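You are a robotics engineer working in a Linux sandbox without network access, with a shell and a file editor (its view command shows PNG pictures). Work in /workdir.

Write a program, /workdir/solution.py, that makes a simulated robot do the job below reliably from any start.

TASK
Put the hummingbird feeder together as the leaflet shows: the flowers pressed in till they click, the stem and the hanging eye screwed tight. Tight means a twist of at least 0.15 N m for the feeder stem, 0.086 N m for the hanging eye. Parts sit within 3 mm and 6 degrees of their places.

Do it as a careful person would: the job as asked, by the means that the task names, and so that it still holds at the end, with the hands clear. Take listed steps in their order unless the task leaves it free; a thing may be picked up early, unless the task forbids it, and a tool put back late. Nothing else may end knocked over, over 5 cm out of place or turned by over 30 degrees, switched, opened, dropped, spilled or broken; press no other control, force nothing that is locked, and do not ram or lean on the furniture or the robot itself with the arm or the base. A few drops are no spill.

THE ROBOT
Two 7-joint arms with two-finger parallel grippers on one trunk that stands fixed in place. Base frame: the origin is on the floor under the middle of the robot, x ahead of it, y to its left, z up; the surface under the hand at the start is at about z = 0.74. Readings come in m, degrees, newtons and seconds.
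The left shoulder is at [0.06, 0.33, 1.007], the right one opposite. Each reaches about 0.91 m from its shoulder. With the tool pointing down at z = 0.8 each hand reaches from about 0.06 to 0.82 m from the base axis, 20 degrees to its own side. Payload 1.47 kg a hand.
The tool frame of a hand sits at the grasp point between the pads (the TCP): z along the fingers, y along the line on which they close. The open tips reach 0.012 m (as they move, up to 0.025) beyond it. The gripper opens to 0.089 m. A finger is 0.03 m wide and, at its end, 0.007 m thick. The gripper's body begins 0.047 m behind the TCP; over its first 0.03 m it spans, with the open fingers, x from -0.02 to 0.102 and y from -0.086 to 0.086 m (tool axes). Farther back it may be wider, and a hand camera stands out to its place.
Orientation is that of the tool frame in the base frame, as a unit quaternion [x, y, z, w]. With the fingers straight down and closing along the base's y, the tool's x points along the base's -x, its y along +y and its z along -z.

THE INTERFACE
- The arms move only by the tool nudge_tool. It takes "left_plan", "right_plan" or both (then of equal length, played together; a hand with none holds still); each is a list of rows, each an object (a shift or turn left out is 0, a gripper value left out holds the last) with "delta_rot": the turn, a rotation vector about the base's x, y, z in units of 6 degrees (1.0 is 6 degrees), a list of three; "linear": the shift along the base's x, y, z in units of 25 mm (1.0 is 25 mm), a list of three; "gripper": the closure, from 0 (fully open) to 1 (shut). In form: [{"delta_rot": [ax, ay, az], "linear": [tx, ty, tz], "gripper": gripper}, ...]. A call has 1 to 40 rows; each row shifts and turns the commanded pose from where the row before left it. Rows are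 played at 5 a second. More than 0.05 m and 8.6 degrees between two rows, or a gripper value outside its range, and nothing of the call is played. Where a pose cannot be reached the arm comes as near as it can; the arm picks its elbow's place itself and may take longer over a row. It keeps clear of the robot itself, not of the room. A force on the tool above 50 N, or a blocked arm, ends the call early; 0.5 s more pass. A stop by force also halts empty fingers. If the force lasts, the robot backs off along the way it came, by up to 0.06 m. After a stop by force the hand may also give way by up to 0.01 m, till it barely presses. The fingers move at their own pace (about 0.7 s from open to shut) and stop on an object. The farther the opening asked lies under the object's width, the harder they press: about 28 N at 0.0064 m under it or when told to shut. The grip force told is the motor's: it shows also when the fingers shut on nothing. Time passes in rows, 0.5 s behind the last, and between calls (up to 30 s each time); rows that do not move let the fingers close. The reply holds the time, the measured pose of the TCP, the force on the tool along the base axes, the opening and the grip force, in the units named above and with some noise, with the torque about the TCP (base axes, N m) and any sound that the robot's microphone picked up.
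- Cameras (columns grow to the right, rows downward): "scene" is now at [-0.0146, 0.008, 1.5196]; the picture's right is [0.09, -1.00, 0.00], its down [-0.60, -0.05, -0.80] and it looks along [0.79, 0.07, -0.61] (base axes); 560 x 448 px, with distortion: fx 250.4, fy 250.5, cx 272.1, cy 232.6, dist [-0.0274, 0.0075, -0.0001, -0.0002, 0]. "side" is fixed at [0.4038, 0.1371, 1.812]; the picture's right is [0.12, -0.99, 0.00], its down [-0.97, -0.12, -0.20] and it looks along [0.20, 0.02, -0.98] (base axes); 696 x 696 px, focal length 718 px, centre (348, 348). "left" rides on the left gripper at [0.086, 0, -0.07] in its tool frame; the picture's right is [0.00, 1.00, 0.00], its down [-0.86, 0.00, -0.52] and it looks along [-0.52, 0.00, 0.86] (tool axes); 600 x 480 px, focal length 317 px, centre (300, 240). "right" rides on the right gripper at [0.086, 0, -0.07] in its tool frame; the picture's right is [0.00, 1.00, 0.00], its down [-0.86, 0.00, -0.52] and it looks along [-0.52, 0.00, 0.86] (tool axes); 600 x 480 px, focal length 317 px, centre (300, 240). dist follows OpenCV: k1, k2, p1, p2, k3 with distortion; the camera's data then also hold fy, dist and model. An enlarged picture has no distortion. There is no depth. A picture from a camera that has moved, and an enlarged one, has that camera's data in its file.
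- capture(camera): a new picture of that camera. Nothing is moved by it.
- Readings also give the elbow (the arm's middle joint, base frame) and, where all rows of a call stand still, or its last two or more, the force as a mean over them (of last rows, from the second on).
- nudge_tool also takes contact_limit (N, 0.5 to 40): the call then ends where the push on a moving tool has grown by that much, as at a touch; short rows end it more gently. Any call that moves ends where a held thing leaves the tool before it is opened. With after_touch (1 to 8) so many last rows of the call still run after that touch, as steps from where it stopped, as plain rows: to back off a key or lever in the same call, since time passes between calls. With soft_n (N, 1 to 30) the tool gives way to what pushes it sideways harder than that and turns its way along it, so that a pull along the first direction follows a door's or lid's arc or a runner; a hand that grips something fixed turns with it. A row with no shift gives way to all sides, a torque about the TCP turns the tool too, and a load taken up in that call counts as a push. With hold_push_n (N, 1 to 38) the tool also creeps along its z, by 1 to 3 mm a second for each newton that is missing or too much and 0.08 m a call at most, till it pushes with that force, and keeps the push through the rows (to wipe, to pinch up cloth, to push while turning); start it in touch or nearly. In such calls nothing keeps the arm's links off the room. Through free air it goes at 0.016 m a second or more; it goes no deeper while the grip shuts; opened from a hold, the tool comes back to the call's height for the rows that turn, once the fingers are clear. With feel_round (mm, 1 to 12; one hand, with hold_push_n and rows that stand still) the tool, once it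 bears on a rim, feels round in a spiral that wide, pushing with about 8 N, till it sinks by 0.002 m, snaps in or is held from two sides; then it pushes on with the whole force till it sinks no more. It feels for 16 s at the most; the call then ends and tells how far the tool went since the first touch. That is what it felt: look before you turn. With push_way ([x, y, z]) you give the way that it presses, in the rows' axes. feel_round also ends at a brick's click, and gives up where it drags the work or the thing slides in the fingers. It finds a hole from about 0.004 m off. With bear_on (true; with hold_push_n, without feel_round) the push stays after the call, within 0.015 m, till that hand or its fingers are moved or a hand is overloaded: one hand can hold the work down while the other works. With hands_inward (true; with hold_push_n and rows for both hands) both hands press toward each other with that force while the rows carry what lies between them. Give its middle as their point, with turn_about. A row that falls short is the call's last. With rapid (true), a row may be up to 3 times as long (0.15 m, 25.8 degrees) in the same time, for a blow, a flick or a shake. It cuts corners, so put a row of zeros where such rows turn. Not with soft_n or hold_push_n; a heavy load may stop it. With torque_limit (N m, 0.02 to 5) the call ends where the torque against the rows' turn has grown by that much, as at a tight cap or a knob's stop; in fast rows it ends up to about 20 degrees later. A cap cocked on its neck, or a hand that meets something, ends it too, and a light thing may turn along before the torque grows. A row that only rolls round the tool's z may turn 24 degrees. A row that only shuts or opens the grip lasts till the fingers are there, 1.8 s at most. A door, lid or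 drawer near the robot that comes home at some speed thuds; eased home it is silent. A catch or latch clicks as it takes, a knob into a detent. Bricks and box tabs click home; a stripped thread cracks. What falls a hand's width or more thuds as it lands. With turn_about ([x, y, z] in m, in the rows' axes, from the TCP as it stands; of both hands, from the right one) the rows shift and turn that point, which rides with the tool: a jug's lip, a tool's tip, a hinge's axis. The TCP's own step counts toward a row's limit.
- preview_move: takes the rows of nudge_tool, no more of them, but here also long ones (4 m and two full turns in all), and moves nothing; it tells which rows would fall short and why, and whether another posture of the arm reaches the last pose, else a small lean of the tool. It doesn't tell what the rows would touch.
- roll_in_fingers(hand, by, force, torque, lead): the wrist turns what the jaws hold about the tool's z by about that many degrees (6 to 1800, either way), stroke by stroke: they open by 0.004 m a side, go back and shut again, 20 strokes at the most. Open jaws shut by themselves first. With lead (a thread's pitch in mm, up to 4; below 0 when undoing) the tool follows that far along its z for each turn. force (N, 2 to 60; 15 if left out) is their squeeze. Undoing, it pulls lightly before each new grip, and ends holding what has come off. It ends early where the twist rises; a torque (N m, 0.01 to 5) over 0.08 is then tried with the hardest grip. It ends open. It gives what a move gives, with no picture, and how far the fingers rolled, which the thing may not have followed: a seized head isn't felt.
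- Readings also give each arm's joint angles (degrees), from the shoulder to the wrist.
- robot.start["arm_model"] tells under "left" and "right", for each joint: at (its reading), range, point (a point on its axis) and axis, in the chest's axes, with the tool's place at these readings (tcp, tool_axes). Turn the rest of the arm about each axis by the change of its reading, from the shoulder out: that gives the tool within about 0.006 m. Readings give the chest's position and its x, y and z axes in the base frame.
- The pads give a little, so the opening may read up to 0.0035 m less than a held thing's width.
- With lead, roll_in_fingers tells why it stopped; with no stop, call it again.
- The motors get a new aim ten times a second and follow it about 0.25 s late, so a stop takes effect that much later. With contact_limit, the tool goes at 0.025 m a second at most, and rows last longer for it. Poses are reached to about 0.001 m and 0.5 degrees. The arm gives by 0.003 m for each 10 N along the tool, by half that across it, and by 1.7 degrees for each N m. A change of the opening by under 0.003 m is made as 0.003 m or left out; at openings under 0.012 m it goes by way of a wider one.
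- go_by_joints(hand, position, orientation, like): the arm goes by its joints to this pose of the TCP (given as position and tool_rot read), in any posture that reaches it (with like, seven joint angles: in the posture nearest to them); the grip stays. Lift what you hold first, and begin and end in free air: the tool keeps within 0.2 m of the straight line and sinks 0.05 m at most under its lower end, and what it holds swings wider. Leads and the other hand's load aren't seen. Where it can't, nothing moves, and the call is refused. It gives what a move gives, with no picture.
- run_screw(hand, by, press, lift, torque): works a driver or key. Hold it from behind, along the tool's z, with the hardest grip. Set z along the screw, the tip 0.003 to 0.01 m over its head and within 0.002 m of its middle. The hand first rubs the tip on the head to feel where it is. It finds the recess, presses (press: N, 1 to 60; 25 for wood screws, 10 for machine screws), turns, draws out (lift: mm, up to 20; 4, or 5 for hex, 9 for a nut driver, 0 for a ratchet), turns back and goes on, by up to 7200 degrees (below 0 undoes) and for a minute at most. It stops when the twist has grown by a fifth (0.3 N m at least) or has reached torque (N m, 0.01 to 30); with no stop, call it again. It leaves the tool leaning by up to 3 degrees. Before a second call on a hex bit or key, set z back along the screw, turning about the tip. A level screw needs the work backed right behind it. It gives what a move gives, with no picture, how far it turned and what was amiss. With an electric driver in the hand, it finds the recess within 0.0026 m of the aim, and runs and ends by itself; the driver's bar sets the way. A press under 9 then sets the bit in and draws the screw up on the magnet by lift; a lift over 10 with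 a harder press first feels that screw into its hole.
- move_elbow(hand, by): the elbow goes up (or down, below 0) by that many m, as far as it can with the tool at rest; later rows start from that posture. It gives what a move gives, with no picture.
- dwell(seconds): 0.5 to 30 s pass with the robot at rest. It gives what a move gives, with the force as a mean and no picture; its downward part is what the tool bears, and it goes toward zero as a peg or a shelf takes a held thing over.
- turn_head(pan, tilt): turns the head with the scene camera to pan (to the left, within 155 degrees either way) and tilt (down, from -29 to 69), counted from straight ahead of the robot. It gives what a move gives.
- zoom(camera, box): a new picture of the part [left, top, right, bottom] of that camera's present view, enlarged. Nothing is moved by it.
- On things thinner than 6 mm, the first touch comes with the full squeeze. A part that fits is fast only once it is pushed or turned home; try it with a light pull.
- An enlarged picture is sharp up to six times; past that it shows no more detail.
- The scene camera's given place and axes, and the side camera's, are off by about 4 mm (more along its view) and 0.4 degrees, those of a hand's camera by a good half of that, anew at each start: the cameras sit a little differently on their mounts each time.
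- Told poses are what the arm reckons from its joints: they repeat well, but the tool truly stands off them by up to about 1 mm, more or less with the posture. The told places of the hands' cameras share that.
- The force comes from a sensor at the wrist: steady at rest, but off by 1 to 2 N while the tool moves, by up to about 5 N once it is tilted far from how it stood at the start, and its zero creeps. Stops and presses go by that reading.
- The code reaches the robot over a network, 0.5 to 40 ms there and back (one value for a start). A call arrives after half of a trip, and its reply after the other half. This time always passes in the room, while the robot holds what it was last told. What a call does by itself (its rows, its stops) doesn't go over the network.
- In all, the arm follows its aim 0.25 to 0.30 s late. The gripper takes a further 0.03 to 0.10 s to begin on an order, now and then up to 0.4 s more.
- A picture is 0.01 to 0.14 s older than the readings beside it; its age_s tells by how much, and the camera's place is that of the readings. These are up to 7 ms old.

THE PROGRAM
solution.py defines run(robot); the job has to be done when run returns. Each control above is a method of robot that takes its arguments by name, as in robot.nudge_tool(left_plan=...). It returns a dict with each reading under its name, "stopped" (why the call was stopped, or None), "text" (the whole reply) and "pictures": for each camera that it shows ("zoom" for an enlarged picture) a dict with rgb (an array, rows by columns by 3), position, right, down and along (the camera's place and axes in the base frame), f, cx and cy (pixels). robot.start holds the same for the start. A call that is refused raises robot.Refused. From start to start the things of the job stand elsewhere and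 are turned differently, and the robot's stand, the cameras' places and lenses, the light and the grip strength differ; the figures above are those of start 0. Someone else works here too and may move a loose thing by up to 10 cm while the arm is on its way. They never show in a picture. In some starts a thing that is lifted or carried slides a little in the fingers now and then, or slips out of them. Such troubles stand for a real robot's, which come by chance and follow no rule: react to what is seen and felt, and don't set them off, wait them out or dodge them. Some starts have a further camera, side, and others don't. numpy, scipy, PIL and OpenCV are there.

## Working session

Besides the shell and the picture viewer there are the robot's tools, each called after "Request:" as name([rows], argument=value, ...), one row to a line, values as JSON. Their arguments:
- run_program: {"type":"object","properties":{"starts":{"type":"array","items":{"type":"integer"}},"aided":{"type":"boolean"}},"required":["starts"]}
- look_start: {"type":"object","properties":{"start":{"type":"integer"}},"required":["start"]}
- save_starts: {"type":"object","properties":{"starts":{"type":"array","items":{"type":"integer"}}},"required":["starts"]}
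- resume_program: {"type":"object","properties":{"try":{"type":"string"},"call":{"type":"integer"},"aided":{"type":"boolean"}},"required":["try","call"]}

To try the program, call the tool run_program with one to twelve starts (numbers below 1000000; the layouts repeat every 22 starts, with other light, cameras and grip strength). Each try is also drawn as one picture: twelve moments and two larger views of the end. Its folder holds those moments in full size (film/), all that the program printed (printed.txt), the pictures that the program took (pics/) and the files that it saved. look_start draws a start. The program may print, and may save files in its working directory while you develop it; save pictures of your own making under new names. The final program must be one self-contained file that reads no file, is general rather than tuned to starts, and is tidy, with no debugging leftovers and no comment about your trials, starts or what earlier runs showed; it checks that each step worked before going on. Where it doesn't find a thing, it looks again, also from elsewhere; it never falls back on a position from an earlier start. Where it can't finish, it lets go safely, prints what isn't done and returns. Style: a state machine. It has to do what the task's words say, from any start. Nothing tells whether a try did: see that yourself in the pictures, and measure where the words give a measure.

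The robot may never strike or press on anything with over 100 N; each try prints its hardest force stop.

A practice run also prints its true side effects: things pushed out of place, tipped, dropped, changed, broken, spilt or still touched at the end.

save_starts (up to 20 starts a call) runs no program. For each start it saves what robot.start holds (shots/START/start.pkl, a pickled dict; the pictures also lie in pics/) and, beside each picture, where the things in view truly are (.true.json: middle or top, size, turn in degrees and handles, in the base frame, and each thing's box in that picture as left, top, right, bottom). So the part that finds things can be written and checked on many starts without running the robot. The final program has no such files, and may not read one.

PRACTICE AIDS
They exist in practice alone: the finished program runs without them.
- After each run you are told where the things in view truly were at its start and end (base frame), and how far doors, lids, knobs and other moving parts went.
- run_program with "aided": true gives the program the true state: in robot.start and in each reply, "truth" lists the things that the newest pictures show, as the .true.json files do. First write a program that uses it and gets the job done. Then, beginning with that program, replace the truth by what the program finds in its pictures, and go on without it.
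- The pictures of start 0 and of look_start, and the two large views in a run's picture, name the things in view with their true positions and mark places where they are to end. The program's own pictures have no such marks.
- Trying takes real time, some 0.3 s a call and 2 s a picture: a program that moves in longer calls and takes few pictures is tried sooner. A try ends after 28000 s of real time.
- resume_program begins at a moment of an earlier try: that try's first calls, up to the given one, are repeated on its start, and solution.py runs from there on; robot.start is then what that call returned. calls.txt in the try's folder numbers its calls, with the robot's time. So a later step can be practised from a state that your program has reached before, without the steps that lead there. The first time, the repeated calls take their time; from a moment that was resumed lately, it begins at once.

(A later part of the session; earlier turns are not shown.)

```bash
cd /workdir; ls dev; wc -l dev/base0.py dev/shapes.py dev/vision.py dev/world.py dev/motion.py dev/plan.py dev/job.py dev/hooks.py; cat dev/build.sh; cat dev/mc.py
```

```text
_extra.py
aided.py
base.py
base0.py
build.sh
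cal1.py
collect.py
drop.py
dv.py
e1.py
e2.py
e3.py
e4.py
e5.py
e6.py
e7.py
ed.py
fv.py
hooks.py
job.py
lg.py
log.py
mc.py
motion.py
motion_old.py
mt.py
parts0.py
plan.py
pn.py
pr.py
ps.py
resume.py
sb.py
shapes.py
t1.py
t10.py
t11.py
t12.py
t13.py
t14.py
t15.py
t16.py
t17.py
t18.py
t19.py
t2.py
t3.py
t4.py
t5.py
t6.py
t7.py
t8.py
t9.py
util.py
vision.py
world.py
x1.py
x2.py
x3.py
x4.py
x5.py
   58 dev/base0.py
  186 dev/shapes.py
  164 dev/vision.py
  230 dev/world.py
  237 dev/motion.py
  212 dev/plan.py
  567 dev/job.py
   88 dev/hooks.py
 1742 total
#!/bin/bash
# build.sh dev [extra.py] | final
cd /workdir/dev
if [ "$1" = final ]; then cat base0.py shapes.py vision.py world.py motion.py plan.py job.py | grep -v '#D$' > ../solution.py
else cat base0.py shapes.py vision.py world.py motion.py plan.py job.py hooks.py $2 > ../solution.py; fi
python -c "compile(open('/workdir/solution.py').read(),'s','exec')" && wc -l ../solution.py
# mc.py kind count: planner on random landing poses
from dv import *
import time
class FakeArm(Arm):
    def __init__(s,side): s.side=side; s.habit=0
    def can_follow(s,poses): return True
arms=[FakeArm('left'),FakeArm('right')]
REST={'cover':[0],'flower':[49,49,90,180,180],'stem':[90,90,90,0],'ant moat':[0,0,99,180],'seal':[0,90],'hanging eye':[0,104,104]}
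def layout(d,kind):
    I=index(d); V=Overhead([Picture(load(e['file'])) for e in I[1:3]]); ground,table=V.ground()
    fd=Feeder(V.find(CONE,TABLE,table).at); loose=[]
    for k in (COVER,MOAT,*[FLOWER]*6,STEM,EYE,SEAL): loose.append(V.find(k.shape,TABLE+.006*(k is FLOWER),table))
    for i,k in enumerate(STEPS):
        if fd.fitted and apart(fd.at,SHOULDER['left'])>.655: fd.move_to(better_place(fd.at,table,Relief(ground,loose)))
        part=min((p for p in loose if p.shape is k.shape),key=lambda p:apart(p.at,SHOULDER['left'])); loose.remove(part)
        if k is kind and (k is not FLOWER or i==6 or rng.random()<.25): return ground,table,fd,loose,part
        s=fd.seats(k); fd.fitted.append(s[rng.integers(len(s))].seen_from(fd.frame))
def land(kind,R,a,b,table):
    while 1:
        at=a+(b-a)*rng.random()**1.3+rng.normal(0,.035,3); tilt=rng.choice(REST[kind.name])
        p=Part(kind.shape,at,turn_z(rng.random()*360)@turn_y(tilt)@turn_z(90 if kind is EYE else 0))
        floor=R.heights[cells(p.middle)]; p=p.moved(UP*(floor-p.corners[:,2].min())); c=p.corners; low=c[c[:,2]<floor+.001]
        if floor<TABLE+.047 and table[cells(p.middle)] and R.clearance(c,0)>-.0005 and np.all(R.heights[cells(low)]>floor-.002): return p,floor
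if __name__=='__main__':
  kind=next(k for k in STEPS if k.name.endswith(sys.argv[1])); rng=np.random.default_rng(0); fails=[]; hops=[]; t0=time.time()
  dirs=[f'data/s{s}' for s in (22,23,28,30,32,33,35,36,37,39,41,43)]
  for n in range(int(sys.argv[2])):
    ground,table,fd,loose,home=layout(dirs[n%12],kind); R=Relief(ground,loose+fd.parts); part,floor=land(kind,R,home.at,fd.at,table); p0=part; out=''
    for hop in range(7):
        m=plan_move(arms,kind,part,R,seats=fd.seats(kind)) or plan_move(arms,kind,part,R,table=table)
        if m is None:
            if 0.085<apart(part.middle,fd.at)<.17 and 'W' not in out[-2:]:
                fd.move_to(better_place(fd.at,table,Relief(ground,loose+[part]),part.middle)); R=Relief(ground,loose+fd.parts); out+=' W'; continue
            d=plan_drag(arms,part,table,R)
            if d is None:
                out+=' -'
                if out.endswith('W -') and out.count('W')<2: continue
                break
            part=part.moved(d[2]); part=part.moved(UP*(R.heights[cells(part.middle)]-part.corners[:,2].min())); out+=' D'; continue
        if m.seat: break
        part=part.seen_from(m.grip).carried_by(m.goal); t=part.tilt; out+=f' {m.arm.side[0]}{m.grip.lean}>{t:.0f}'
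        t2={'flower':49 if t<80 else t,'ant moat':0 if t<60 else t,'seal':0 if t<60 else t,'hanging eye':0 if t<30 else t}.get(kind.name,t)
        ax=np.cross(part.axes[:,2],UP)
        if t>1: part=part.turned(part.middle,unit(ax)*(t-t2))
        part=part.moved(UP*(TABLE-part.corners[:,2].min()))
    if m and m.seat: hops.append(hop); print(out,end=';') if 'D' in out or 'W' in out else 0
    else: fails.append(n); print(n,f'tilt {p0.tilt:.0f} floor {floor-TABLE:.3f} at {p0.middle[:2]} r {apart(p0.middle,fd.at):.3f} az {wrap(bearing(p0.axes[:,2])-bearing(p0.middle-fd.at)):.0f}',out,'none' if m is None else 'loop')
  print(kind.name,'fails',len(fails),'hops',np.bincount(hops),'%.0fs'%(time.time()-t0))
```

```bash
cd /workdir; cat dev/base0.py dev/shapes.py dev/plan.py
```

```text
"""Assembles the hummingbird feeder: cover, six flowers, stem, ant moat, seal and hanging eye.

The head camera finds the parts, a hand camera measures each one against a model of its shape, and touch, sound and
twist tell when it is home. Lengths are in metres and angles in degrees, unless a name or docstring says mm.
"""
from dataclasses import dataclass, field, replace
from enum import Enum, auto
from functools import cached_property, lru_cache
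from itertools import islice, product
from operator import itemgetter

import cv2
import numpy as np
from scipy.ndimage import gaussian_filter1d
from scipy.spatial.transform import Rotation

MM = 0.001
UP = np.array([0.0, 0.0, 1.0])
TABLE = 0.74
first, second = itemgetter(0), itemgetter(1)


class Setback(Exception):
    """A step did not work; the machine looks again and retries."""


def turn_z(degrees):
    c, s = np.cos(np.radians(degrees)), np.sin(np.radians(degrees))
    return np.array([[c, -s, 0], [s, c, 0], [0, 0, 1]])


def turn_y(degrees):
    c, s = np.cos(np.radians(degrees)), np.sin(np.radians(degrees))
    return np.array([[c, 0, s], [0, 1, 0], [-s, 0, c]])


def toward(degrees):
    return turn_z(degrees)[:, 0]


def bearing(vector):
    return float(np.degrees(np.arctan2(vector[1], vector[0])))


def wrap(degrees):
    return (degrees + 180) % 360 - 180


def apart(a, b):
    return float(np.hypot(a[0] - b[0], a[1] - b[1]))


def unit(vectors):
    return vectors / np.maximum(np.linalg.norm(vectors, axis=-1, keepdims=True), 1e-12)


def circle(radius, count):
    return np.array([radius * toward(360 * k / count) for k in range(count)])


# ---------------------------------------------------------------- The parts

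def lathe(profile, sides=36, petals=0.0):
    """Loops of a turned body from its (radius, height) outline in mm, listed from the bottom outward and up."""
    angle = np.arange(sides) * 2 * np.pi / sides
    radius, height = np.array(profile, float).T[:, :, None]
    radius = radius * (1 - np.reshape(petals, (-1, 1)) * (1 - np.abs(np.cos(2.5 * angle))))
    return np.stack([radius * np.cos(angle), radius * np.sin(angle), height + 0 * angle], axis=2)


def hoop(radius, wire, sides=36):
    angle = np.arange(21) * np.pi / 10
    return lathe(np.c_[radius + wire * np.cos(angle), wire * np.sin(angle)], sides)


def slab(sections):
    """Loops of a bar from its cross-sections (height, half length in x, y from, y to) in mm."""
    loops = [[(half, low, z), (half, high, z), (-half, high, z), (-half, low, z)] for z, half, low, high in sections]
    loops = np.array(loops, float)
    ends = np.repeat(loops.mean(axis=1, keepdims=True), 4, axis=1)
    return np.concatenate([ends[:1], loops, ends[-1:]])


class Shape:
    """A surface of quads, with sample points along all edges that can show in a picture.

    spins are the turns about its axis under which its outline differs.
    """

    def __init__(self, tint, *bodies, spacing=1.5, spins=(0,)):
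        self.tint, self.bodies, self.spins = tint, bodies, spins
        quads, normals, samples = [], [], []
        for loops in bodies:
            beside = np.roll(loops, -1, axis=1)
            normal = unit(np.cross(beside[1:] - loops[:-1], loops[1:] - beside[:-1]))
            quads.append(np.stack([loops[:-1], beside[:-1], beside[1:], loops[1:]], axis=2).reshape(-1, 4, 3))
            normals.append(normal.reshape(-1, 3))
            for edges in ((loops[1:-1], beside[1:-1], normal[:-1], normal[1:]),
                          (loops[:-1], loops[1:], normal, np.roll(normal, 1, axis=1))):
                start, end, one, other = (array.reshape(-1, 3) for array in edges)
                count = np.ceil(np.linalg.norm(end - start, axis=1) / spacing).astype(int)
                edge = np.repeat(np.arange(len(count)), count)
                share = (np.arange(len(edge)) - (np.cumsum(count) - count)[edge] + 0.5) / count[edge]
                samples.append(np.c_[(start[edge] + (end - start)[edge] * share[:, None]) * MM,
                                     unit(end - start)[edge], one[edge], other[edge]])
        self.quads, self.normals = np.vstack(quads) * MM, np.vstack(normals)
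        self.points, self.tangents, self.one, self.other = np.split(np.vstack(samples), 4, axis=1)
        self.sharp = np.sum(self.one * self.other, axis=1) < 0.8
        self.corners = np.unique(self.quads.reshape(-1, 3).round(5), axis=0)
        self.height = float(np.ptp(self.corners[:, 2]))
        self.middle = (self.corners.min(axis=0) + self.corners.max(axis=0)) / 2


@dataclass(eq=False)
class Part:
    """A shape somewhere in the room; at is the middle of its foot."""
    shape: Shape
    at: np.ndarray
    axes: np.ndarray = field(default_factory=lambda: np.eye(3))

    def place(self, points):
        return self.at + np.asarray(points) @ self.axes.T

    def moved(self, by):
        return replace(self, at=self.at + by)

    def spun(self, degrees):
        return replace(self, axes=self.axes @ turn_z(degrees))

    def turned(self, pivot, degrees):
        """Turned about the pivot by a rotation vector in the room's axes."""
        turn = Rotation.from_rotvec(degrees, degrees=True).as_matrix()
        return replace(self, at=pivot + turn @ (self.at - pivot), axes=turn @ self.axes)

    def seen_from(self, frame):
        return Part(self.shape, (self.at - frame.at) @ frame.axes, frame.axes.T @ self.axes)

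    def carried_by(self, frame):
        return Part(self.shape, frame.place(self.at), frame.axes @ self.axes)

    @property
    def corners(self):
        return self.place(self.shape.corners)

    @property
    def middle(self):
        return self.place(self.shape.middle)

    @property
    def yaw(self):
        return bearing(self.axes[:, 0])

    @property
    def tilt(self):
        return float(np.degrees(np.arccos(np.clip(self.axes[2, 2], -1, 1))))


HOLES = circle(56 * MM, 6)
COVER_TOP = 12 * MM
PITCH = 1.5 * MM
BOWL = Shape("clear", lathe([(0, 0), (85, 0), (85, 42), (80, 42), (50, 3.6), (0, 3.6)]), spacing=10)
CONE = Shape("red", lathe([(0, 3.4), (12.93, 3.4), (9, 41.8), (0, 41.8)]))
POST = Shape("gold", lathe([(4.05, 64), (4.05, 74.4), (3.05, 77.1), (0, 77.1)], 24), spacing=0.7)
HOLE = Shape("red", lathe([(6.2, 12), (5.18, 12), (5.18, 8.4), (6.2, 8.4)], 18), spacing=0.7)
THREAD = [(2.97, 90.5), (2.97, 101), (2, 102), (0, 102)]
ROD = Shape("gold", lathe(THREAD, 24) - [0, 0, 0.9], spacing=0.7)


@dataclass(eq=False)
class Hold:
    """Where the fingers take a part whose tilt lies between tilts: its width there, the height above its foot, and how
    far the fingertips may reach past that while it stands on end. Shutting, they swing a lying part by swing."""
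    span: float
    height: float
    room: float
    tilts: tuple = (0, 180)
    swing: float = 0.0

    @property
    def gap(self):
        return self.span + (14 + 0.6 * abs(self.swing)) * MM

    def swung(self, part):
        return part.turned(part.place(UP * self.height), self.swing * UP)


@dataclass(eq=False)
class Kind:
    """How a part is handled.

    Its foot meets the feeder at the height entry above the table, slides in to rest, and is home at seat. lean is the
    most the hand may lean when fitting it, and twist (N m) makes a screwed part tight. tilts are those at
    which it may be let go on the table, the best first, and topple is the most it may tilt when it falls.
    """
    name: str
    shape: Shape
    holds: list
    entry: float
    rest: float
    seat: float
    tilts: tuple
    topple: float
    lean: float = 0.0
    twist: float = 0.0

    def holds_for(self, part):
        return [hold for hold in self.holds if hold.tilts[0] <= part.tilt <= hold.tilts[1]]


COVER = Kind(
    "cover",
    Shape("red", lathe([(0, 0), (89, 0), (89, 10.4), (83, 12), (15.3, 12), (15.3, 29.8), (4.35, 29.8), (4.35, 12),
                        (0, 12)], 60),
          hoop(105.6, 2.25, 60) + [0, 0, 9.7], *(HOLE.bodies[0] + at / MM for at in HOLES), spacing=4),
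    [Hold(0.031, 0.022, 0.007)], entry=0.069, rest=0.034, seat=0.034, tilts=(0,), topple=45, lean=36)
FLOWER = Kind(
    "flower",
    Shape("gold", lathe([(0, 0), (3, 0), (4.6, 4), (4.6, 12), (13.8, 12.5), (16.3, 19.7), (14.6, 21.9), (2, 18.3),
                         (2, 18.29), (0, 18.29)], 60, [0, 0, 0, 0, 0.09, 0.18, 0.17, 0, 0, 0]), spins=range(0, 72, 12)),
    [Hold(0.031, 0.0185, 0.004, (0, 120)), Hold(0.0092, 0.006, 0.005, (120, 180))],
    entry=0.046, rest=0.038, seat=0.034, tilts=(49, 70, 90), topple=180, lean=36)
STEM = Kind(
    "stem",
    Shape("gold", lathe([(0, 0), (13, 0), (13, 16.8), (6.8, 20.7), (6.8, 53), (12, 56.5), (12, 58.7), (2.74, 58.7),
                         (2.74, 90), *THREAD])),
    [Hold(0.024, 0.0575, 0.0135), *(Hold(0.006, 0.092, 0.02, (75, 105), swing) for swing in (0, -25, 25, -45, 45))],
    entry=0.077, rest=0.068, seat=0.064, tilts=(0, 90), topple=90, twist=0.15)
MOAT = Kind(
    "ant moat",
    Shape("red", lathe([(0, 0), (24, 0), (28.1, 25.5), (25, 25.5), (21.5, 2.5), (8, 2.5), (8, 22.5), (3.5, 22.5),
                        (3.5, 2), (0, 2)]), spacing=3),
    [Hold(0.056, 0.023, 0.010, (0, 140)), Hold(0.054, 0.016, 0.006, (140, 180))],
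    entry=0.166, rest=0.123, seat=0.123, tilts=(0, 55, 99), topple=180, lean=44)
SEAL = Kind(
    "seal",
    Shape("rubber", lathe([(3.65, 0), (10, 0), (10, 7), (4.4, 7), (3.65, 6.3), (3.65, 0)])),
    [Hold(0.020, 0.0055, 0.0037, (0, 30)), Hold(0.020, 0.0035, 0.0017, (30, 180))],
    entry=0.166, rest=0.146, seat=0.146, tilts=(0, 55, 90), topple=90)
EYE = Kind(
    "hanging eye",
    Shape("gold", lathe([(0, 0), (11.1, 0), (11.1, 12.8), (4, 18), (0, 18)]),
          hoop(14.05, 2.8) @ turn_y(90) @ turn_z(90) + [0, 0, 30], spins=range(0, 180, 15)),
    [Hold(0.036, 0.030, 0.009)], entry=0.166, rest=0.157, seat=0.154, tilts=(0, 14, 104), topple=115, twist=0.086)
STEPS = [COVER] + [FLOWER] * 6 + [STEM, MOAT, SEAL, EYE]


# ---------------------------------------------------------------- Planning a move

LEANS = range(-64, 65, 4)
MOST_LEAN = 76
NEARLY_UPRIGHT = 6


@dataclass(eq=False)
class Move:
    """One part's way from where it is to its seat, or (with no seat) to a better place on the table."""
    kind: Kind
    hold: Hold
    arm: Arm
    part: Part
    grip: Pose
    goal: Pose
    seat: Part = None

    @property
    def hover(self):
        """The grip, raised till the fingertips are clear of the part."""
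        tips = self.grip.place(hand_points(self.hold.span))[:, 2].min()
        return self.grip.moved(UP * (self.part.corners[:, 2].max() - tips + 16 * MM))


def holding(held, foot, yaw, tilt=0.0):
    """The hand's pose that has the held part's foot at that point and its axis so far from upright."""
    x, y, z = FLIP @ held.axes[:, 2]
    lean = np.degrees(np.arctan2(x, z))
    pose = Pose(foot, yaw, lean - np.sign(lean) * tilt, np.degrees(np.arctan(y / z)) if z > 0.5 else 0.0)
    return pose.moved(-pose.axes @ held.at)


def on_end(tilt):
    return min(tilt, 180 - tilt) < NEARLY_UPRIGHT


def overhang(hold, part, tilt):
    """How far the fingertips may reach below the hold when the part rests with this tilt."""
    up = turn_z(bearing(part.axes[2])) @ turn_y(tilt) @ UP
    above = hold.height * up[2] - float(np.min(part.shape.corners @ up))
    return round(min(above - 1.8 * MM, hold.room) if on_end(tilt) else min(above - 0.8 * MM, 20 * MM), 4)


@lru_cache(maxsize=None)
def spot_on_pad(*limits):
    """The best place (off the middle, back from the tip) of the hold on a pad, given pairs of lean and overhang."""
    aside, back = np.mgrid[-12:12.1:0.5, 1.5:15:0.25] * MM
    purchase = (15 * MM - np.abs(aside)) * back
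    for lean, allowed in limits:
        sin, cos = np.sin(np.radians(lean)), np.cos(np.radians(lean))
        purchase *= back * cos + 15 * MM * abs(sin) + aside * sin <= allowed + 1e-6
    best = np.argmax(purchase)
    return (aside.flat[best], back.flat[best]) if purchase.any() else None


def ease(arm, pose, raised, gap, relief):
    """The cost of working at a pose: low when it is well within reach, roomy and not twisted; inf when impossible."""
    reach = min(arm.spare_reach(pose), arm.spare_reach(pose.moved(UP * raised)))
    if reach < 0 or abs(pose.lean) > MOST_LEAN:
        return np.inf
    points = pose.place(hand_points(gap))
    tight = sum(relief.clearance(points, margin * MM) < -0.5 * MM for margin in (3, 6, 9, 15))
    if tight == 4:
        return np.inf
    twisted = abs(pose.yaw - arm.heading(pose.at) - arm.habit)
    return abs(pose.lean) + 0.03 * twisted + 5 * tight ** 2 + 600 * max(0, 0.015 - reach)


def grip_yaws(arm, kind, part, to_seat):
    """The hand's yaws at which it can shut on the part, each with a cost for being askew."""
    heading = arm.heading(part.at)
    if not on_end(part.tilt):
        yaws = [(bearing(part.axes[:, 2]) + turn, 0) for turn in (0, 180)]
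    elif kind is EYE and to_seat:
        yaws = [(part.yaw + turn, 0) for turn in (0, 180)]
    elif kind is EYE:
        yaws = [(part.yaw + turn + askew, 2 * abs(askew)) for turn in range(0, 360, 90) for askew in range(-24, 25, 12)]
    else:
        yaws = [(heading + turn, 0) for turn in range(-YAW_RANGE, YAW_RANGE + 1, 15)]
    return [(heading + wrap(yaw - heading), cost) for yaw, cost in yaws if abs(wrap(yaw - heading)) < YAW_RANGE + 1]


def grips(arms, kind, hold, part, end_tilt, to_seat, relief):
    """The ways (cost, arm, pose) to take the part so that it can be put down with that tilt, the easiest first."""
    found, part = {}, hold.swung(part)
    now, later = overhang(hold, part, part.tilt), overhang(hold, part, end_tilt)
    raised = part.corners[:, 2].max() - part.place(UP * hold.height)[2] + now + 16 * MM
    for arm in arms:
        for (yaw, askew), lean in product(grip_yaws(arm, kind, part, to_seat), LEANS):
            grip = Pose(part.place(UP * hold.height), yaw, lean)
            end_lean = round(holding(part.seen_from(grip), grip.at, yaw, end_tilt).lean)
            spot = spot_on_pad((lean, now), (end_lean, later))
            if spot and abs(end_lean) <= (kind.lean + 3 if to_seat else MOST_LEAN):
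                grip = grip.moved(-grip.axes @ [spot[0], 0, tip_reach(hold.span) - spot[1]])
                cost = ease(arm, grip, raised, hold.gap, relief) + abs(end_lean) / 2 + askew
                if cost < found.get((arm, lean, end_lean), [np.inf])[0]:
                    found[arm, lean, end_lean] = cost, arm, grip
    return sorted(found.values(), key=first)


def seat_goals(arm, kind, hold, held, seats, relief):
    for seat in seats:
        for turn in [90] if kind.twist else range(-90, 91, 15):
            goal = holding(held, seat.at, arm.heading(seat.at) + turn)
            yield ease(arm, goal, TABLE + kind.entry + 20 * MM - seat.at[2], hold.gap, relief), goal, seat


def table_goals(arm, left, kind, hold, held, tilt, spots, relief):
    """Ways to put the held part down with that tilt so that the left hand takes it well afterwards."""
    lean = abs(holding(held, CORNER, 0, tilt).lean)
    in_reach = ((cost, at) for cost, at in spots if arm.spare_reach(Pose(at + UP * 0.06, arm.heading(at), lean)) > 0)
    for awkward, spot in islice(in_reach, 16):
        for turn in range(-YAW_RANGE, YAW_RANGE + 1, 30):
            goal = holding(held, spot, arm.heading(spot) + turn, tilt)
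            part = held.carried_by(goal)
            goal = goal.moved(np.r_[(spot - part.middle)[:2], TABLE - part.corners[:, 2].min()])
            cost = ease(arm, goal, 40 * MM, hold.gap, relief) + awkward
            if tilt:
                cost += 60 * part.axes[:, 2] @ toward(left.heading(spot))
            elif kind is EYE and cost < np.inf:
                cost += min(ease(left, Pose(spot + UP * hold.height, yaw), 40 * MM, hold.gap, relief)
                            for yaw, _ in grip_yaws(left, kind, held.carried_by(goal), True))
            yield cost, goal, None


def free_spots(part, table, relief):
    """Spots on the table where the left hand could take the part easily, with their costs, the best first."""
    room = distance_within(table & (relief.heights < TABLE + MM))[::10, ::10].ravel()
    room -= np.linalg.norm((part.corners - part.middle)[:, :2], axis=1).max()
    spots = GRID[::10, ::10].reshape(-1, 3)
    near = np.linalg.norm((spots - SHOULDER["left"])[:, :2], axis=1) < (0.685 if part.tilt < NEARLY_UPRIGHT else 0.62)
    costs = 100 * np.linalg.norm(spots - part.at, axis=1) - 600 * np.minimum(room, 0.05)
    good = grown(table, -45 * MM)[cells(spots)] & (room > 12 * MM) & near
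    return sorted(zip(costs[good], spots[good]), key=first)


def plan_move(arms, kind, part, relief, seats=(), table=None):
    """Plans the part's move to one of the seats or, given the table, to a better place on it; None if there is none."""
    def moves(tilt, hold):
        for effort, arm, grip in grips(arms, kind, hold, part, tilt, bool(seats), relief):
            held = hold.swung(part).seen_from(grip)
            goals = (seat_goals(arm, kind, hold, held, seats, relief) if seats
                     else table_goals(arm, arms[0], kind, hold, held, tilt, spots, relief))
            cost, goal, seat = min(goals, key=first, default=(np.inf, None, None))
            if cost < np.inf:
                yield effort + cost, Move(kind, hold, arm, part, grip, goal, seat)

    spots = None if seats else free_spots(part, table, relief)
    tilts = [0] if seats else [tilt for tilt in kind.tilts if tilt < max(part.tilt + 25, 50)]
    for tilt, hold in product(tilts, kind.holds_for(part)):
        for _, move in sorted(islice(moves(tilt, hold), 10), key=first):
            if move.arm.can_follow([move.hover, move.grip, move.hover, move.goal.moved(UP * 20 * MM), move.goal]):
                return move
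    return None


def plan_drag(arms, part, table, relief):
    """An arm, a pose with its shut fingertips on the part, and a shift toward free space within reach; or None."""
    body = part.corners
    free = table & (relief.heights < body[:, 2].min() + 3 * MM)
    room = np.minimum(distance_within(free), 0.035) - 4 * np.minimum(distance_within(~free), 0.1)
    top = body[body[:, 2] > body[:, 2].max() - 0.5 * MM].mean(axis=0)

    def cost(shift):
        far = min(apart(top + shift, shoulder) for shoulder in SHOULDER.values())
        return max(far, 0.66) / 3 - room[cells(body + np.linspace(0, 1, 6)[:, None, None] * shift)].mean()

    for shift in sorted(circle(0.05, 24), key=cost)[:6]:
        ways = []
        for arm, turn, lean in product(arms, range(-90, 91, 30), LEANS[::2]):
            pose = Pose(top, arm.heading(top) + turn, lean)
            pose = pose.moved(-pose.axes @ [-13 * MM * np.sign(lean), 0, tip_reach(0) - MM])
            ways.append((sum(ease(arm, one, 20 * MM, 0, relief) for one in (pose, pose.moved(shift))), arm, pose))
        effort, arm, pose = min(ways, key=first)
        if effort < np.inf:
            return arm, pose, shift
    return None


def viewpoints(arms, spot, distance, relief, asides=(0.0,)):
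    """An arm, and poses side by side from which its camera sees the spot from that distance."""
    found = []
    for arm, turn, lean in product(arms, range(-90, 91, 30), range(0, 61, 10)):
        pose = Pose(spot, arm.heading(spot) + turn, lean)
        poses = [pose.moved(-pose.axes @ (CAMERA + distance * SIGHT + [0, aside, 0])) for aside in asides]
        if all(arm.spare_reach(one) > 5 * MM and relief.clearance(one.place(hand_points(FULL_GAP)), 15 * MM) > 11 * MM
               for one in poses):
            hidden = sum(relief.clearance(np.linspace(spot, one.place(CAMERA), 30)[2:], 3 * MM) < 0 for one in poses)
            cost = lean + abs(turn - arm.habit) / 10 + 30 * hidden + 20 * apart(spot, SHOULDER[arm.side])
            found.append((cost, arm, poses))
    if not found:
        raise Setback("no hand can look at that place")
    return min(found, key=first)[1:]


def better_place(at, table, relief, avoid=None):
    """Where the feeder could be slid to: in easy reach of the left hand and clear of other things, above all avoid."""
    room = np.minimum(distance_within(table & (relief.heights < TABLE + MM)) - 0.085,
                      distance_within(relief.heights < TABLE + COVER.seat - 5 * MM) - 0.11)

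    def cost(spot):
        way = room[cells(np.linspace(at, spot, 20))]
        if way.min() < min(way[0] - 2 * MM, 6 * MM):
            return np.inf
        crowding = 0 if avoid is None else max(0, 0.19 - apart(spot, avoid))
        return (apart(spot, at) + 10 * max(0, apart(spot, SHOULDER["left"]) - 0.61) + 5 * crowding
                - 3 * min(way[-1], 0.04))

    return min([at, *(at + shift for k in range(2, 17) for shift in circle(0.01 * k, 36))], key=cost)
```

```bash
cd /workdir; cat dev/vision.py dev/world.py
```

```text
# ---------------------------------------------------------------- Seeing

TAPS = np.arange(-24, 25)
UPRIGHT = (5, 5, 0, 0, 0, 5)
SLIDE = (2, 2, 2, 1.5, 1.5, 1.5)
ANY_POSE = (4, 4, 4, 8, 8, 8)
SEATED = (0.5, 0.5, 2, 0, 0, 5)
SOUND_FIT, GOOD_FIT, SURE_FIT = 0.3, 0.45, 0.53


class Picture:
    def __init__(self, data, offset=0.0):
        self.rgb = data["rgb"]
        self.eye = np.array(data["position"]) + offset
        self.axes = np.array([data["right"], data["down"], data["along"]]).T
        self.focal, self.centre = data["f"], np.array([data["cx"], data["cy"]]) - 0.5
        self.size = np.array(self.rgb.shape[1::-1])
        red, green, blue = cv2.split(cv2.GaussianBlur(self.rgb.astype(np.float32), (0, 0), 0.7))
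        self.redness, self.yellowness = (red - green) / (red + green + 20), (green - blue) / (green + blue + 30)
        self.light = red + green + blue
        self.tints = {"red": 1.5 * self.redness, "gold": 2.5 * self.yellowness, "dark": -np.sqrt(self.light + 30) / 9}
        self.tints["rubber"] = self.tints["dark"] - np.maximum(self.tints["red"], 0)

    def project(self, points):
        local = (points - self.eye) @ self.axes
        return self.centre + self.focal * local[..., :2] / np.maximum(local[..., 2:], 0.01)

    def rays(self, pixels):
        return (np.asarray(pixels, float) - self.centre) / self.focal @ self.axes[:, :2].T + self.axes[:, 2]

    def on_level(self, pixels, height):
        ray = self.rays(pixels)
        return self.eye + ray * (height - self.eye[2]) / ray[..., 2:]

    def scale(self, point):
        return self.focal / ((point - self.eye) @ self.axes[:, 2])

    def box(self, points, margin):
        """The zoom box that holds the points with a margin around them."""
        pixels = self.project(np.vstack([points + margin * way for way in (*np.eye(3), *-np.eye(3))]))
        low, high = np.clip([pixels.min(axis=0), pixels.max(axis=0)], 0, self.size)
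        half = np.clip(np.max((high - low) / self.size) / 2, 1 / 12, 1 / 2) * self.size
        middle = np.clip((low + high) / 2, half, self.size - half)
        return [round(float(value)) for value in (*middle - half, *middle + half)]

    def sample(self, tint, pixels):
        return cv2.remap(self.tints[tint], pixels.astype(np.float32), None, cv2.INTER_LINEAR,
                         borderMode=cv2.BORDER_REPLICATE)

    def contrast(self, tint, centres, inner, outer):
        """How much stronger the tint is on a level circle of radius inner than on one of radius outer."""
        near, far = (self.sample(tint, self.project(centres[:, None] + circle(radius, 10))).mean(axis=1)
                     for radius in (inner, outer))
        return near - far

    def facing(self, part):
        quads = part.place(part.shape.quads) - self.eye
        normals = part.shape.normals @ part.axes.T
        front = np.sum(normals * quads[:, 0], axis=1) < 0
        return quads[front], normals[front]

    def silhouette(self, parts):
        mask = np.zeros(self.light.shape, np.uint8)
        for part in parts:
            for quad in np.round(self.project(self.facing(part)[0] + self.eye) * 8).astype(np.int32):
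                cv2.fillConvexPoly(mask, quad, 1, shift=3)
        return mask

    def hidden(self, points, parts):
        rays = (points - self.eye).astype(np.float32)
        slack = 1 - 1.2 * MM / np.linalg.norm(rays, axis=1, keepdims=True)
        hidden = np.zeros(len(points), bool)
        for part in parts:
            quads, normals = self.facing(part)
            walls = np.cross(quads, np.roll(quads, -1, axis=1)).astype(np.float32)
            inside = np.all([rays @ walls[:, k].T <= 0 for k in range(4)], axis=0)
            nearer = np.sum(normals * quads.mean(axis=1), axis=1) > slack * (rays @ normals.T)
            hidden |= np.any(inside & nearer, axis=1)
        return hidden

    def edges(self, part, others=()):
        """The part's visible edge points, their outward directions in the picture, and which are outlines."""
        shape, view = part.shape, (self.eye - part.at) @ part.axes - part.shape.points
        one, other = np.sum(shape.one * view, axis=1) > 0, np.sum(shape.other * view, axis=1) > 0
        chosen = np.flatnonzero((one != other) | (one & other & shape.sharp))
        points = part.place(shape.points[chosen])
        pixels = self.project(points)
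        along = unit(self.project(points + MM * shape.tangents[chosen] @ part.axes.T) - pixels)
        across = along[:, ::-1] * [1, -1]
        outward = self.project(points + MM * (shape.one + shape.other)[chosen] @ part.axes.T) - pixels
        across *= np.where(np.sum(across * outward, axis=1) < 0, -1, 1)[:, None]
        keep = np.all((pixels > 4) & (pixels < self.size - 5), axis=1)
        keep[keep] = ~self.hidden(points[keep], [part, *others])
        return points[keep], across[keep], (one != other)[chosen][keep]

    def evidence(self, tint, pixels, across, outline, step):
        """Edge strength at taps along each edge point's outward direction."""
        taps = pixels[:, None] + TAPS[:, None] * step * across[:, None]
        own, shade = (3 * gaussian_filter1d(self.sample(name, taps), 1.2, order=1) for name in (tint, "dark"))
        return np.where(outline[:, None], np.maximum(-own, 0) + 0.3 * np.abs(shade), np.abs(shade))


def best_shift(strength, across):
    """The taps at which the edge points lie after the one shift in the picture that most of them vote for."""
    shifts = np.stack(np.meshgrid(TAPS[2:-2], TAPS[2:-2]), axis=-1).reshape(-1, 2)
    shifts = shifts[np.hypot(*shifts.T) < TAPS[-2]]
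    taps = np.round(shifts @ across.T).astype(int) - TAPS[0]
    votes = (strength / (strength + 0.2))[np.arange(len(across)), taps].mean(axis=1)
    return across @ shifts[np.argmax(votes * (1 - 0.15 * np.sum(shifts ** 2, axis=1) / TAPS[-1] ** 2))]


def align(pictures, part, slack, others=(), search=8 * MM):
    """Fits the part's edges to the pictures. slack: doubt in x, y, z (mm) and about x, y, z (degrees).

    A part whose height or axis is known may also look a little nearer or farther than it is.
    Returns the fitted part and the share of its outline that was found in place.
    """
    slack = np.maximum([*slack, 2.0 * (min(slack[:3]) < 1)], 1e-4)
    ways = MM * np.array([*np.eye(3), unit(part.middle - pictures[0].eye)])
    total, support = np.zeros(7), 0.0
    for sweep, span in enumerate((search, search / 3, 0, 0)):
        pivot, tables = part.middle, []
        for picture in pictures:
            points, across, outline = picture.edges(part, others)
            if outline.sum() < 8:
                continue
            pixels = picture.project(points)
            step = max(span * picture.scale(pivot) / TAPS[-1], 0.5, picture.focal / 1300)
            moves = [*ways[:3], *(np.radians(1) * np.cross(axis, points - pivot) for axis in np.eye(3)), ways[3]]
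            slopes = np.array([np.sum((picture.project(points + move / 10) - pixels) * across, axis=1)
                               for move in moves]).T * 10 / step
            strength = picture.evidence(part.shape.tint, pixels, across, outline, step)
            guess = best_shift(strength, across) if sweep == 0 else np.zeros(len(points))
            tables.append((strength, slopes, guess, outline))
        if not tables:
            return part, 0.0
        strength, slopes, guess, outline = (np.concatenate(column) for column in zip(*tables))
        for width in (4, 4, 3, 3, 2, 2, 2, 2):
            pull = strength ** 2 * np.exp(-0.5 * ((TAPS - guess[:, None]) / width) ** 2) + 1e-12
            found = pull @ TAPS / pull.sum(axis=1)
            weight = pull.max(axis=1) / (pull.max(axis=1) + 0.1 ** 2)
            weighted = slopes.T * weight * min(1, 60 / len(weight)) / 2
            change = np.linalg.solve(weighted @ slopes + np.diag(slack ** -2), weighted @ found - total / slack ** 2)
            guess = slopes @ change
        total += change
        part = part.turned(pivot, change[3:6]).moved(change[[0, 1, 2, 6]] @ ways)
        support = float(np.mean((weight > 0.3)[outline] & (np.abs(found - guess) < 1)[outline]))
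    return part.moved(-total[6] * ways[3]), support


def align_best(pictures, guesses, slack, others=(), search=8 * MM):
    return max((align(pictures, guess, slack, others, search) for guess in guesses), key=second)


def spins_of(part):
    return [part.spun(spin) for spin in part.shape.spins]


def snug(part):
    """The doubt about a part that has not slid in the fingers; a tall one may sway a little."""
    sway = 10 * part.shape.height
    return 2, 2, 0, sway, sway, 5


# ---------------------------------------------------------------- The table

CELL = 1.5 * MM
CORNER = np.array([0.38, -0.44, TABLE])
GRID = CORNER + CELL * np.stack([*np.mgrid[:520, :780], np.zeros((520, 780))], axis=2)
BLOCK_HEIGHT = 18 * MM


def cells(points):
    index = np.round((points[..., :2] - CORNER[:2]) / CELL).astype(int)
    return tuple(np.clip(index, 0, np.array(GRID.shape[:2]) - 1).T)


def disc(radius):
    return cv2.getStructuringElement(cv2.MORPH_ELLIPSE, (2 * round(radius / CELL) + 1,) * 2)


def grown(mask, by):
    return (cv2.dilate if by > 0 else cv2.erode)(mask.astype(np.uint8), disc(abs(by))) > 0


def distance_within(mask):
    return cv2.distanceTransform(mask.astype(np.uint8), cv2.DIST_L2, 5) * CELL


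def blobs(mask):
    """The mask's connected patches as arrays of (column, row), the largest first."""
    _, labels = cv2.connectedComponents(mask.astype(np.uint8))
    sizes = np.bincount(labels.ravel())
    order = [k for k in np.argsort(-sizes)[:40] if k and sizes[k] > 30]
    return [np.argwhere(labels == k)[:, ::-1].astype(np.int32) for k in order]


def largest_hull(mask, thread, count=1):
    """The convex hull of the mask's largest broad patches, without offshoots as thin as thread."""
    hull, patches = np.zeros(mask.shape, np.uint8), blobs(grown(grown(mask, -thread / 2), thread / 2))[:count]
    patches = [patch for patch in patches if len(patch) > max((0.04 / CELL) ** 2, len(patches[0]) / 8)]
    return cv2.fillConvexPoly(hull, cv2.convexHull(np.vstack(patches)), 1) if patches else hull


class Overhead(Picture):
    """Pictures from one point, joined into one that looks straight down, with a pixel for each cell of the table.

    unexplained holds, for each tint, the pixels that no part accounts for yet.
    """

    def __init__(self, pictures):
        eye, rgb = pictures[0].eye, np.zeros(GRID.shape, np.uint8)
        for picture in pictures:
            pixels = picture.project(GRID).astype(np.float32)
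            inside = np.all((pixels >= 1) & (pixels <= picture.size - 2), axis=2)
            rgb[inside] = cv2.remap(picture.rgb, pixels, None, cv2.INTER_LINEAR)[inside]
        row, column = (eye - CORNER)[:2] / CELL + 0.5
        super().__init__({"rgb": rgb, "position": eye, "right": (0, 1, 0), "down": (1, 0, 0), "along": -UP,
                          "f": (eye[2] - TABLE) / CELL, "cx": column, "cy": row})
        greenish = (self.redness < -0.02) & (np.abs(self.yellowness - 0.07) < 0.08) & (self.light > 150)
        if not greenish.any():
            raise Setback("the table is not in view")
        red, yellow = (channel - np.median(channel[greenish]) + usual
                       for channel, usual in ((self.redness, -0.125), (self.yellowness, 0.06)))
        light = self.light / np.median(self.light[greenish])
        self.green = (red < -0.05) & (np.abs(yellow - 0.06) < 0.06) & (light > 0.45)
        warm = (red > -0.04) & (red < 0.25) & (yellow > 0.085)
        gold = warm & (yellow > 0.23)
        dark = (light < 0.62) & (light > 0) & (np.abs(red) < 0.18) & (yellow < 0.1)
        self.white = (np.abs(red) < 0.05) & (np.abs(yellow) < 0.05) & (light > 1.3)
        self.wood = largest_hull(warm & ~gold & (red > 0) & (light > 0.7), 3 * MM)
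        self.unexplained = {"red": (red > 0.25) & (yellow < 0.2),
                            "gold": gold | (warm & grown(gold, 9 * MM) & ~grown(self.wood, 6 * MM)),
                            "rubber": dark & grown(grown(dark & (yellow < 0.025), -CELL), 9 * MM)}

    def explain(self, parts, doubt=4.5 * MM):
        for tint, mask in self.unexplained.items():
            mask &= ~grown(self.silhouette([part for part in parts if part.shape.tint == tint]), doubt)

    def overlap(self, one, other):
        return other is not None and apart(self.project(one), self.project(other)) * CELL < 0.045

    def ground(self):
        """The heights of the table, the flowers' block and the leaflet, and the part of the table that is in use."""
        top = self.project(GRID + UP * BLOCK_HEIGHT).astype(np.float32)
        block = self.wood & cv2.remap(self.wood, top, None, cv2.INTER_NEAREST)
        table = largest_hull(self.green, 24 * MM, 3)
        leaflet = largest_hull(self.white & (table > 0), 12 * MM)
        slope = np.minimum(0.04 + 4 * CELL * np.cumsum(leaflet, axis=0), 0.3)
        heights = TABLE + BLOCK_HEIGHT * block + leaflet * slope
        return heights.astype(np.float32), (table > leaflet) & (GRID[..., 0] < 1.05)

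    def match(self, part, reach):
        """Slides the part's silhouette over its tint nearby. Gives how alike they are, and the part moved there."""
        inside = self.silhouette([part])
        left, top, width, height = cv2.boundingRect(inside)
        if width * height < 30:
            return 0.0, part
        inside, reach = np.pad(inside[top:top + height, left:left + width], 5), round(reach / CELL)
        rim = grown(inside, 6 * MM) & ~grown(inside, 1.5 * MM)
        window = np.pad(self.unexplained[part.shape.tint], reach + 5)[top:, left:]
        window = window[:height + 2 * reach + 10, :width + 2 * reach + 10].astype(np.float32)
        pattern = (inside / inside.sum() - rim / rim.sum()).astype(np.float32)
        _, likeness, _, shift = cv2.minMaxLoc(cv2.matchTemplate(window, pattern, cv2.TM_CCORR))
        return likeness, part.moved(self.on_level(self.project(part.middle) + shift - reach, part.middle[2]) - part.middle)

    def find(self, shape, height, region):
        """The part of this shape that stands upright with its foot at this height within the region, or None."""
        model, matches = Part(shape, UP * height), []
        for blob in blobs(self.unexplained[shape.tint]):
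            guess = model.moved(self.on_level(blob.mean(axis=0), model.middle[2]) - model.middle)
            reach = CELL * (np.ptp(blob, axis=0).max() / 2 + 6)
            matches += [self.match(part, reach) for part in (spins_of(guess) if shape is EYE.shape else [guess])]
        likeness, part = max((entry for entry in matches if region[cells(entry[1].at)]), key=first, default=(0, None))
        if likeness < 0.55:
            return None
        self.explain([part])
        part.likeness = likeness  #D
        return part


class Relief:
    """The height of whatever stands on each cell of the table."""

    def __init__(self, ground, parts):
        quads = np.vstack([np.zeros((0, 4, 3))] + [part.place(part.shape.quads) for part in parts])
        tops, layer = quads[:, :, 2].max(axis=1), np.zeros_like(ground)
        corners = np.round((quads[:, :, 1::-1] - CORNER[1::-1]) / CELL * 8).astype(np.int32)
        for k in np.argsort(tops):
            cv2.fillConvexPoly(layer, corners[k], float(tops[k]), shift=3)
        self.heights, self.widened = np.maximum(ground, layer), {}

    def around(self, margin):
        if margin not in self.widened:
            self.widened[margin] = cv2.dilate(self.heights, disc(margin))
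        return self.widened[margin]

    def clearance(self, points, margin):
        return float(np.min(points[:, 2] - self.around(margin)[cells(points)]))

    def meets(self, picture, pixel, above):
        """Where the sight line through the pixel first comes down to that height above whatever stands there."""
        points = np.array([picture.on_level(pixel, TABLE + above + k * MM) for k in range(180, -1, -2)])
        return points[np.argmax(points[:, 2] <= self.heights[cells(points)] + above + MM)]


class Feeder:
    """The basin and the parts fitted to it, in a frame that turns with the cover."""

    def __init__(self, at):
        self.frame = Part(BOWL, at)
        self.fitted = []
        self.measured = False

    @property
    def at(self):
        return self.frame.at

    @property
    def parts(self):
        return [replace(self.frame, shape=shape) for shape in (BOWL, CONE, POST)] + [
            part.carried_by(self.frame) for part in self.fitted]

    def part(self, kind):
        return next(part for part in self.parts if part.shape is kind.shape)

    def move_to(self, point):
        self.frame = replace(self.frame, at=np.r_[point[:2], TABLE])

    def filled(self):
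        return np.array([any(apart(part.at, hole) < 10 * MM for part in self.fitted) for hole in HOLES])

    def seats(self, kind):
        places = HOLES[~self.filled()] if kind is FLOWER else np.zeros((1, 3))
        return [Part(kind.shape, place + UP * kind.seat).carried_by(self.frame) for place in places]

    def target(self, kind, seat):
        """What a part of this kind is aimed at."""
        if kind is FLOWER:
            return replace(seat, shape=HOLE)
        if kind in (COVER, STEM):
            return replace(self.frame, shape=POST)
        return replace(self.part(STEM), shape=STEM.shape if kind is MOAT else ROD)

    def measure_cover(self, picture, fingers):
        cover = Part(COVER.shape, self.at + UP * COVER.seat, self.frame.axes)
        others = [fingers] + [part for part in self.parts[3:] if part.shape is not COVER.shape]
        cover, support = align([picture], cover, (8, 8, 0, 0, 0, 0), others, 18 * MM)
        if support < SOUND_FIT:
            raise Setback("the cover is not to be seen on the basin")

        def likeness(turn):
            holes = cover.spun(turn).place(HOLES + UP * COVER_TOP)
            seen = np.where(self.filled(), picture.contrast("gold", holes + UP * 8 * MM, 10 * MM, 21 * MM),
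                            -picture.contrast("red", holes, 2.5 * MM, 7.5 * MM))
            return seen.sum() - abs(turn) / 200

        cover, _ = align([picture], cover.spun(max(range(-180, 180), key=likeness)), (2, 2, 0, 0, 0, 1), others, 3 * MM)
        self.frame = Part(BOWL, cover.at - UP * COVER.seat, cover.axes)


def orientations(kind):
    """Ways a part may lie, spread evenly."""
    for tilt in np.arange(0, kind.topple + 1, 22.5):
        for azimuth in np.linspace(0, 360, max(1, round(16 * np.sin(np.radians(tilt)))), endpoint=False):
            for spin in kind.shape.spins[::3] if kind is EYE else [0]:
                yield turn_z(azimuth) @ turn_y(tilt) @ turn_z(spin)


def crossing(eyes, points):
    """The place nearest to the lines from the eyes through the points."""
    across = [np.eye(3) - np.outer(ray, ray) for ray in unit(np.array(points) - eyes)]
    return np.linalg.solve(sum(across), sum(matrix @ eye for matrix, eye in zip(across, eyes)))


def any_pose(pictures, kind, spot, known):
    """Finds a part near the spot, however it lies, in pictures from two places. Gives the part and its support."""
    shape, views, guesses = kind.shape, [Overhead([picture]) for picture in pictures], []
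    for view in views:
        view.explain(known, 3 * MM)
    for axes in orientations(kind):
        part = Part(shape, spot - axes @ shape.middle, axes)
        for reach in (45 * MM, 9 * MM):
            likeness, moved = zip(*(view.match(part, reach) for view in views))
            part = part.moved(crossing([view.eye for view in views], [one.middle for one in moved]) - part.middle)
        if abs(part.middle[2] - spot[2]) < 0.06:
            guesses.append((np.mean(likeness), part))
    fits = []
    for _, guess in sorted(guesses, key=first, reverse=True)[:10]:
        part, _ = align_best(pictures, spins_of(guess)[::2] if kind is FLOWER else [guess], ANY_POSE, known, 5 * MM)
        fits.append(align(pictures, part, ANY_POSE, known, 2 * MM))
    return max(fits, key=second, default=(None, 0.0))
```

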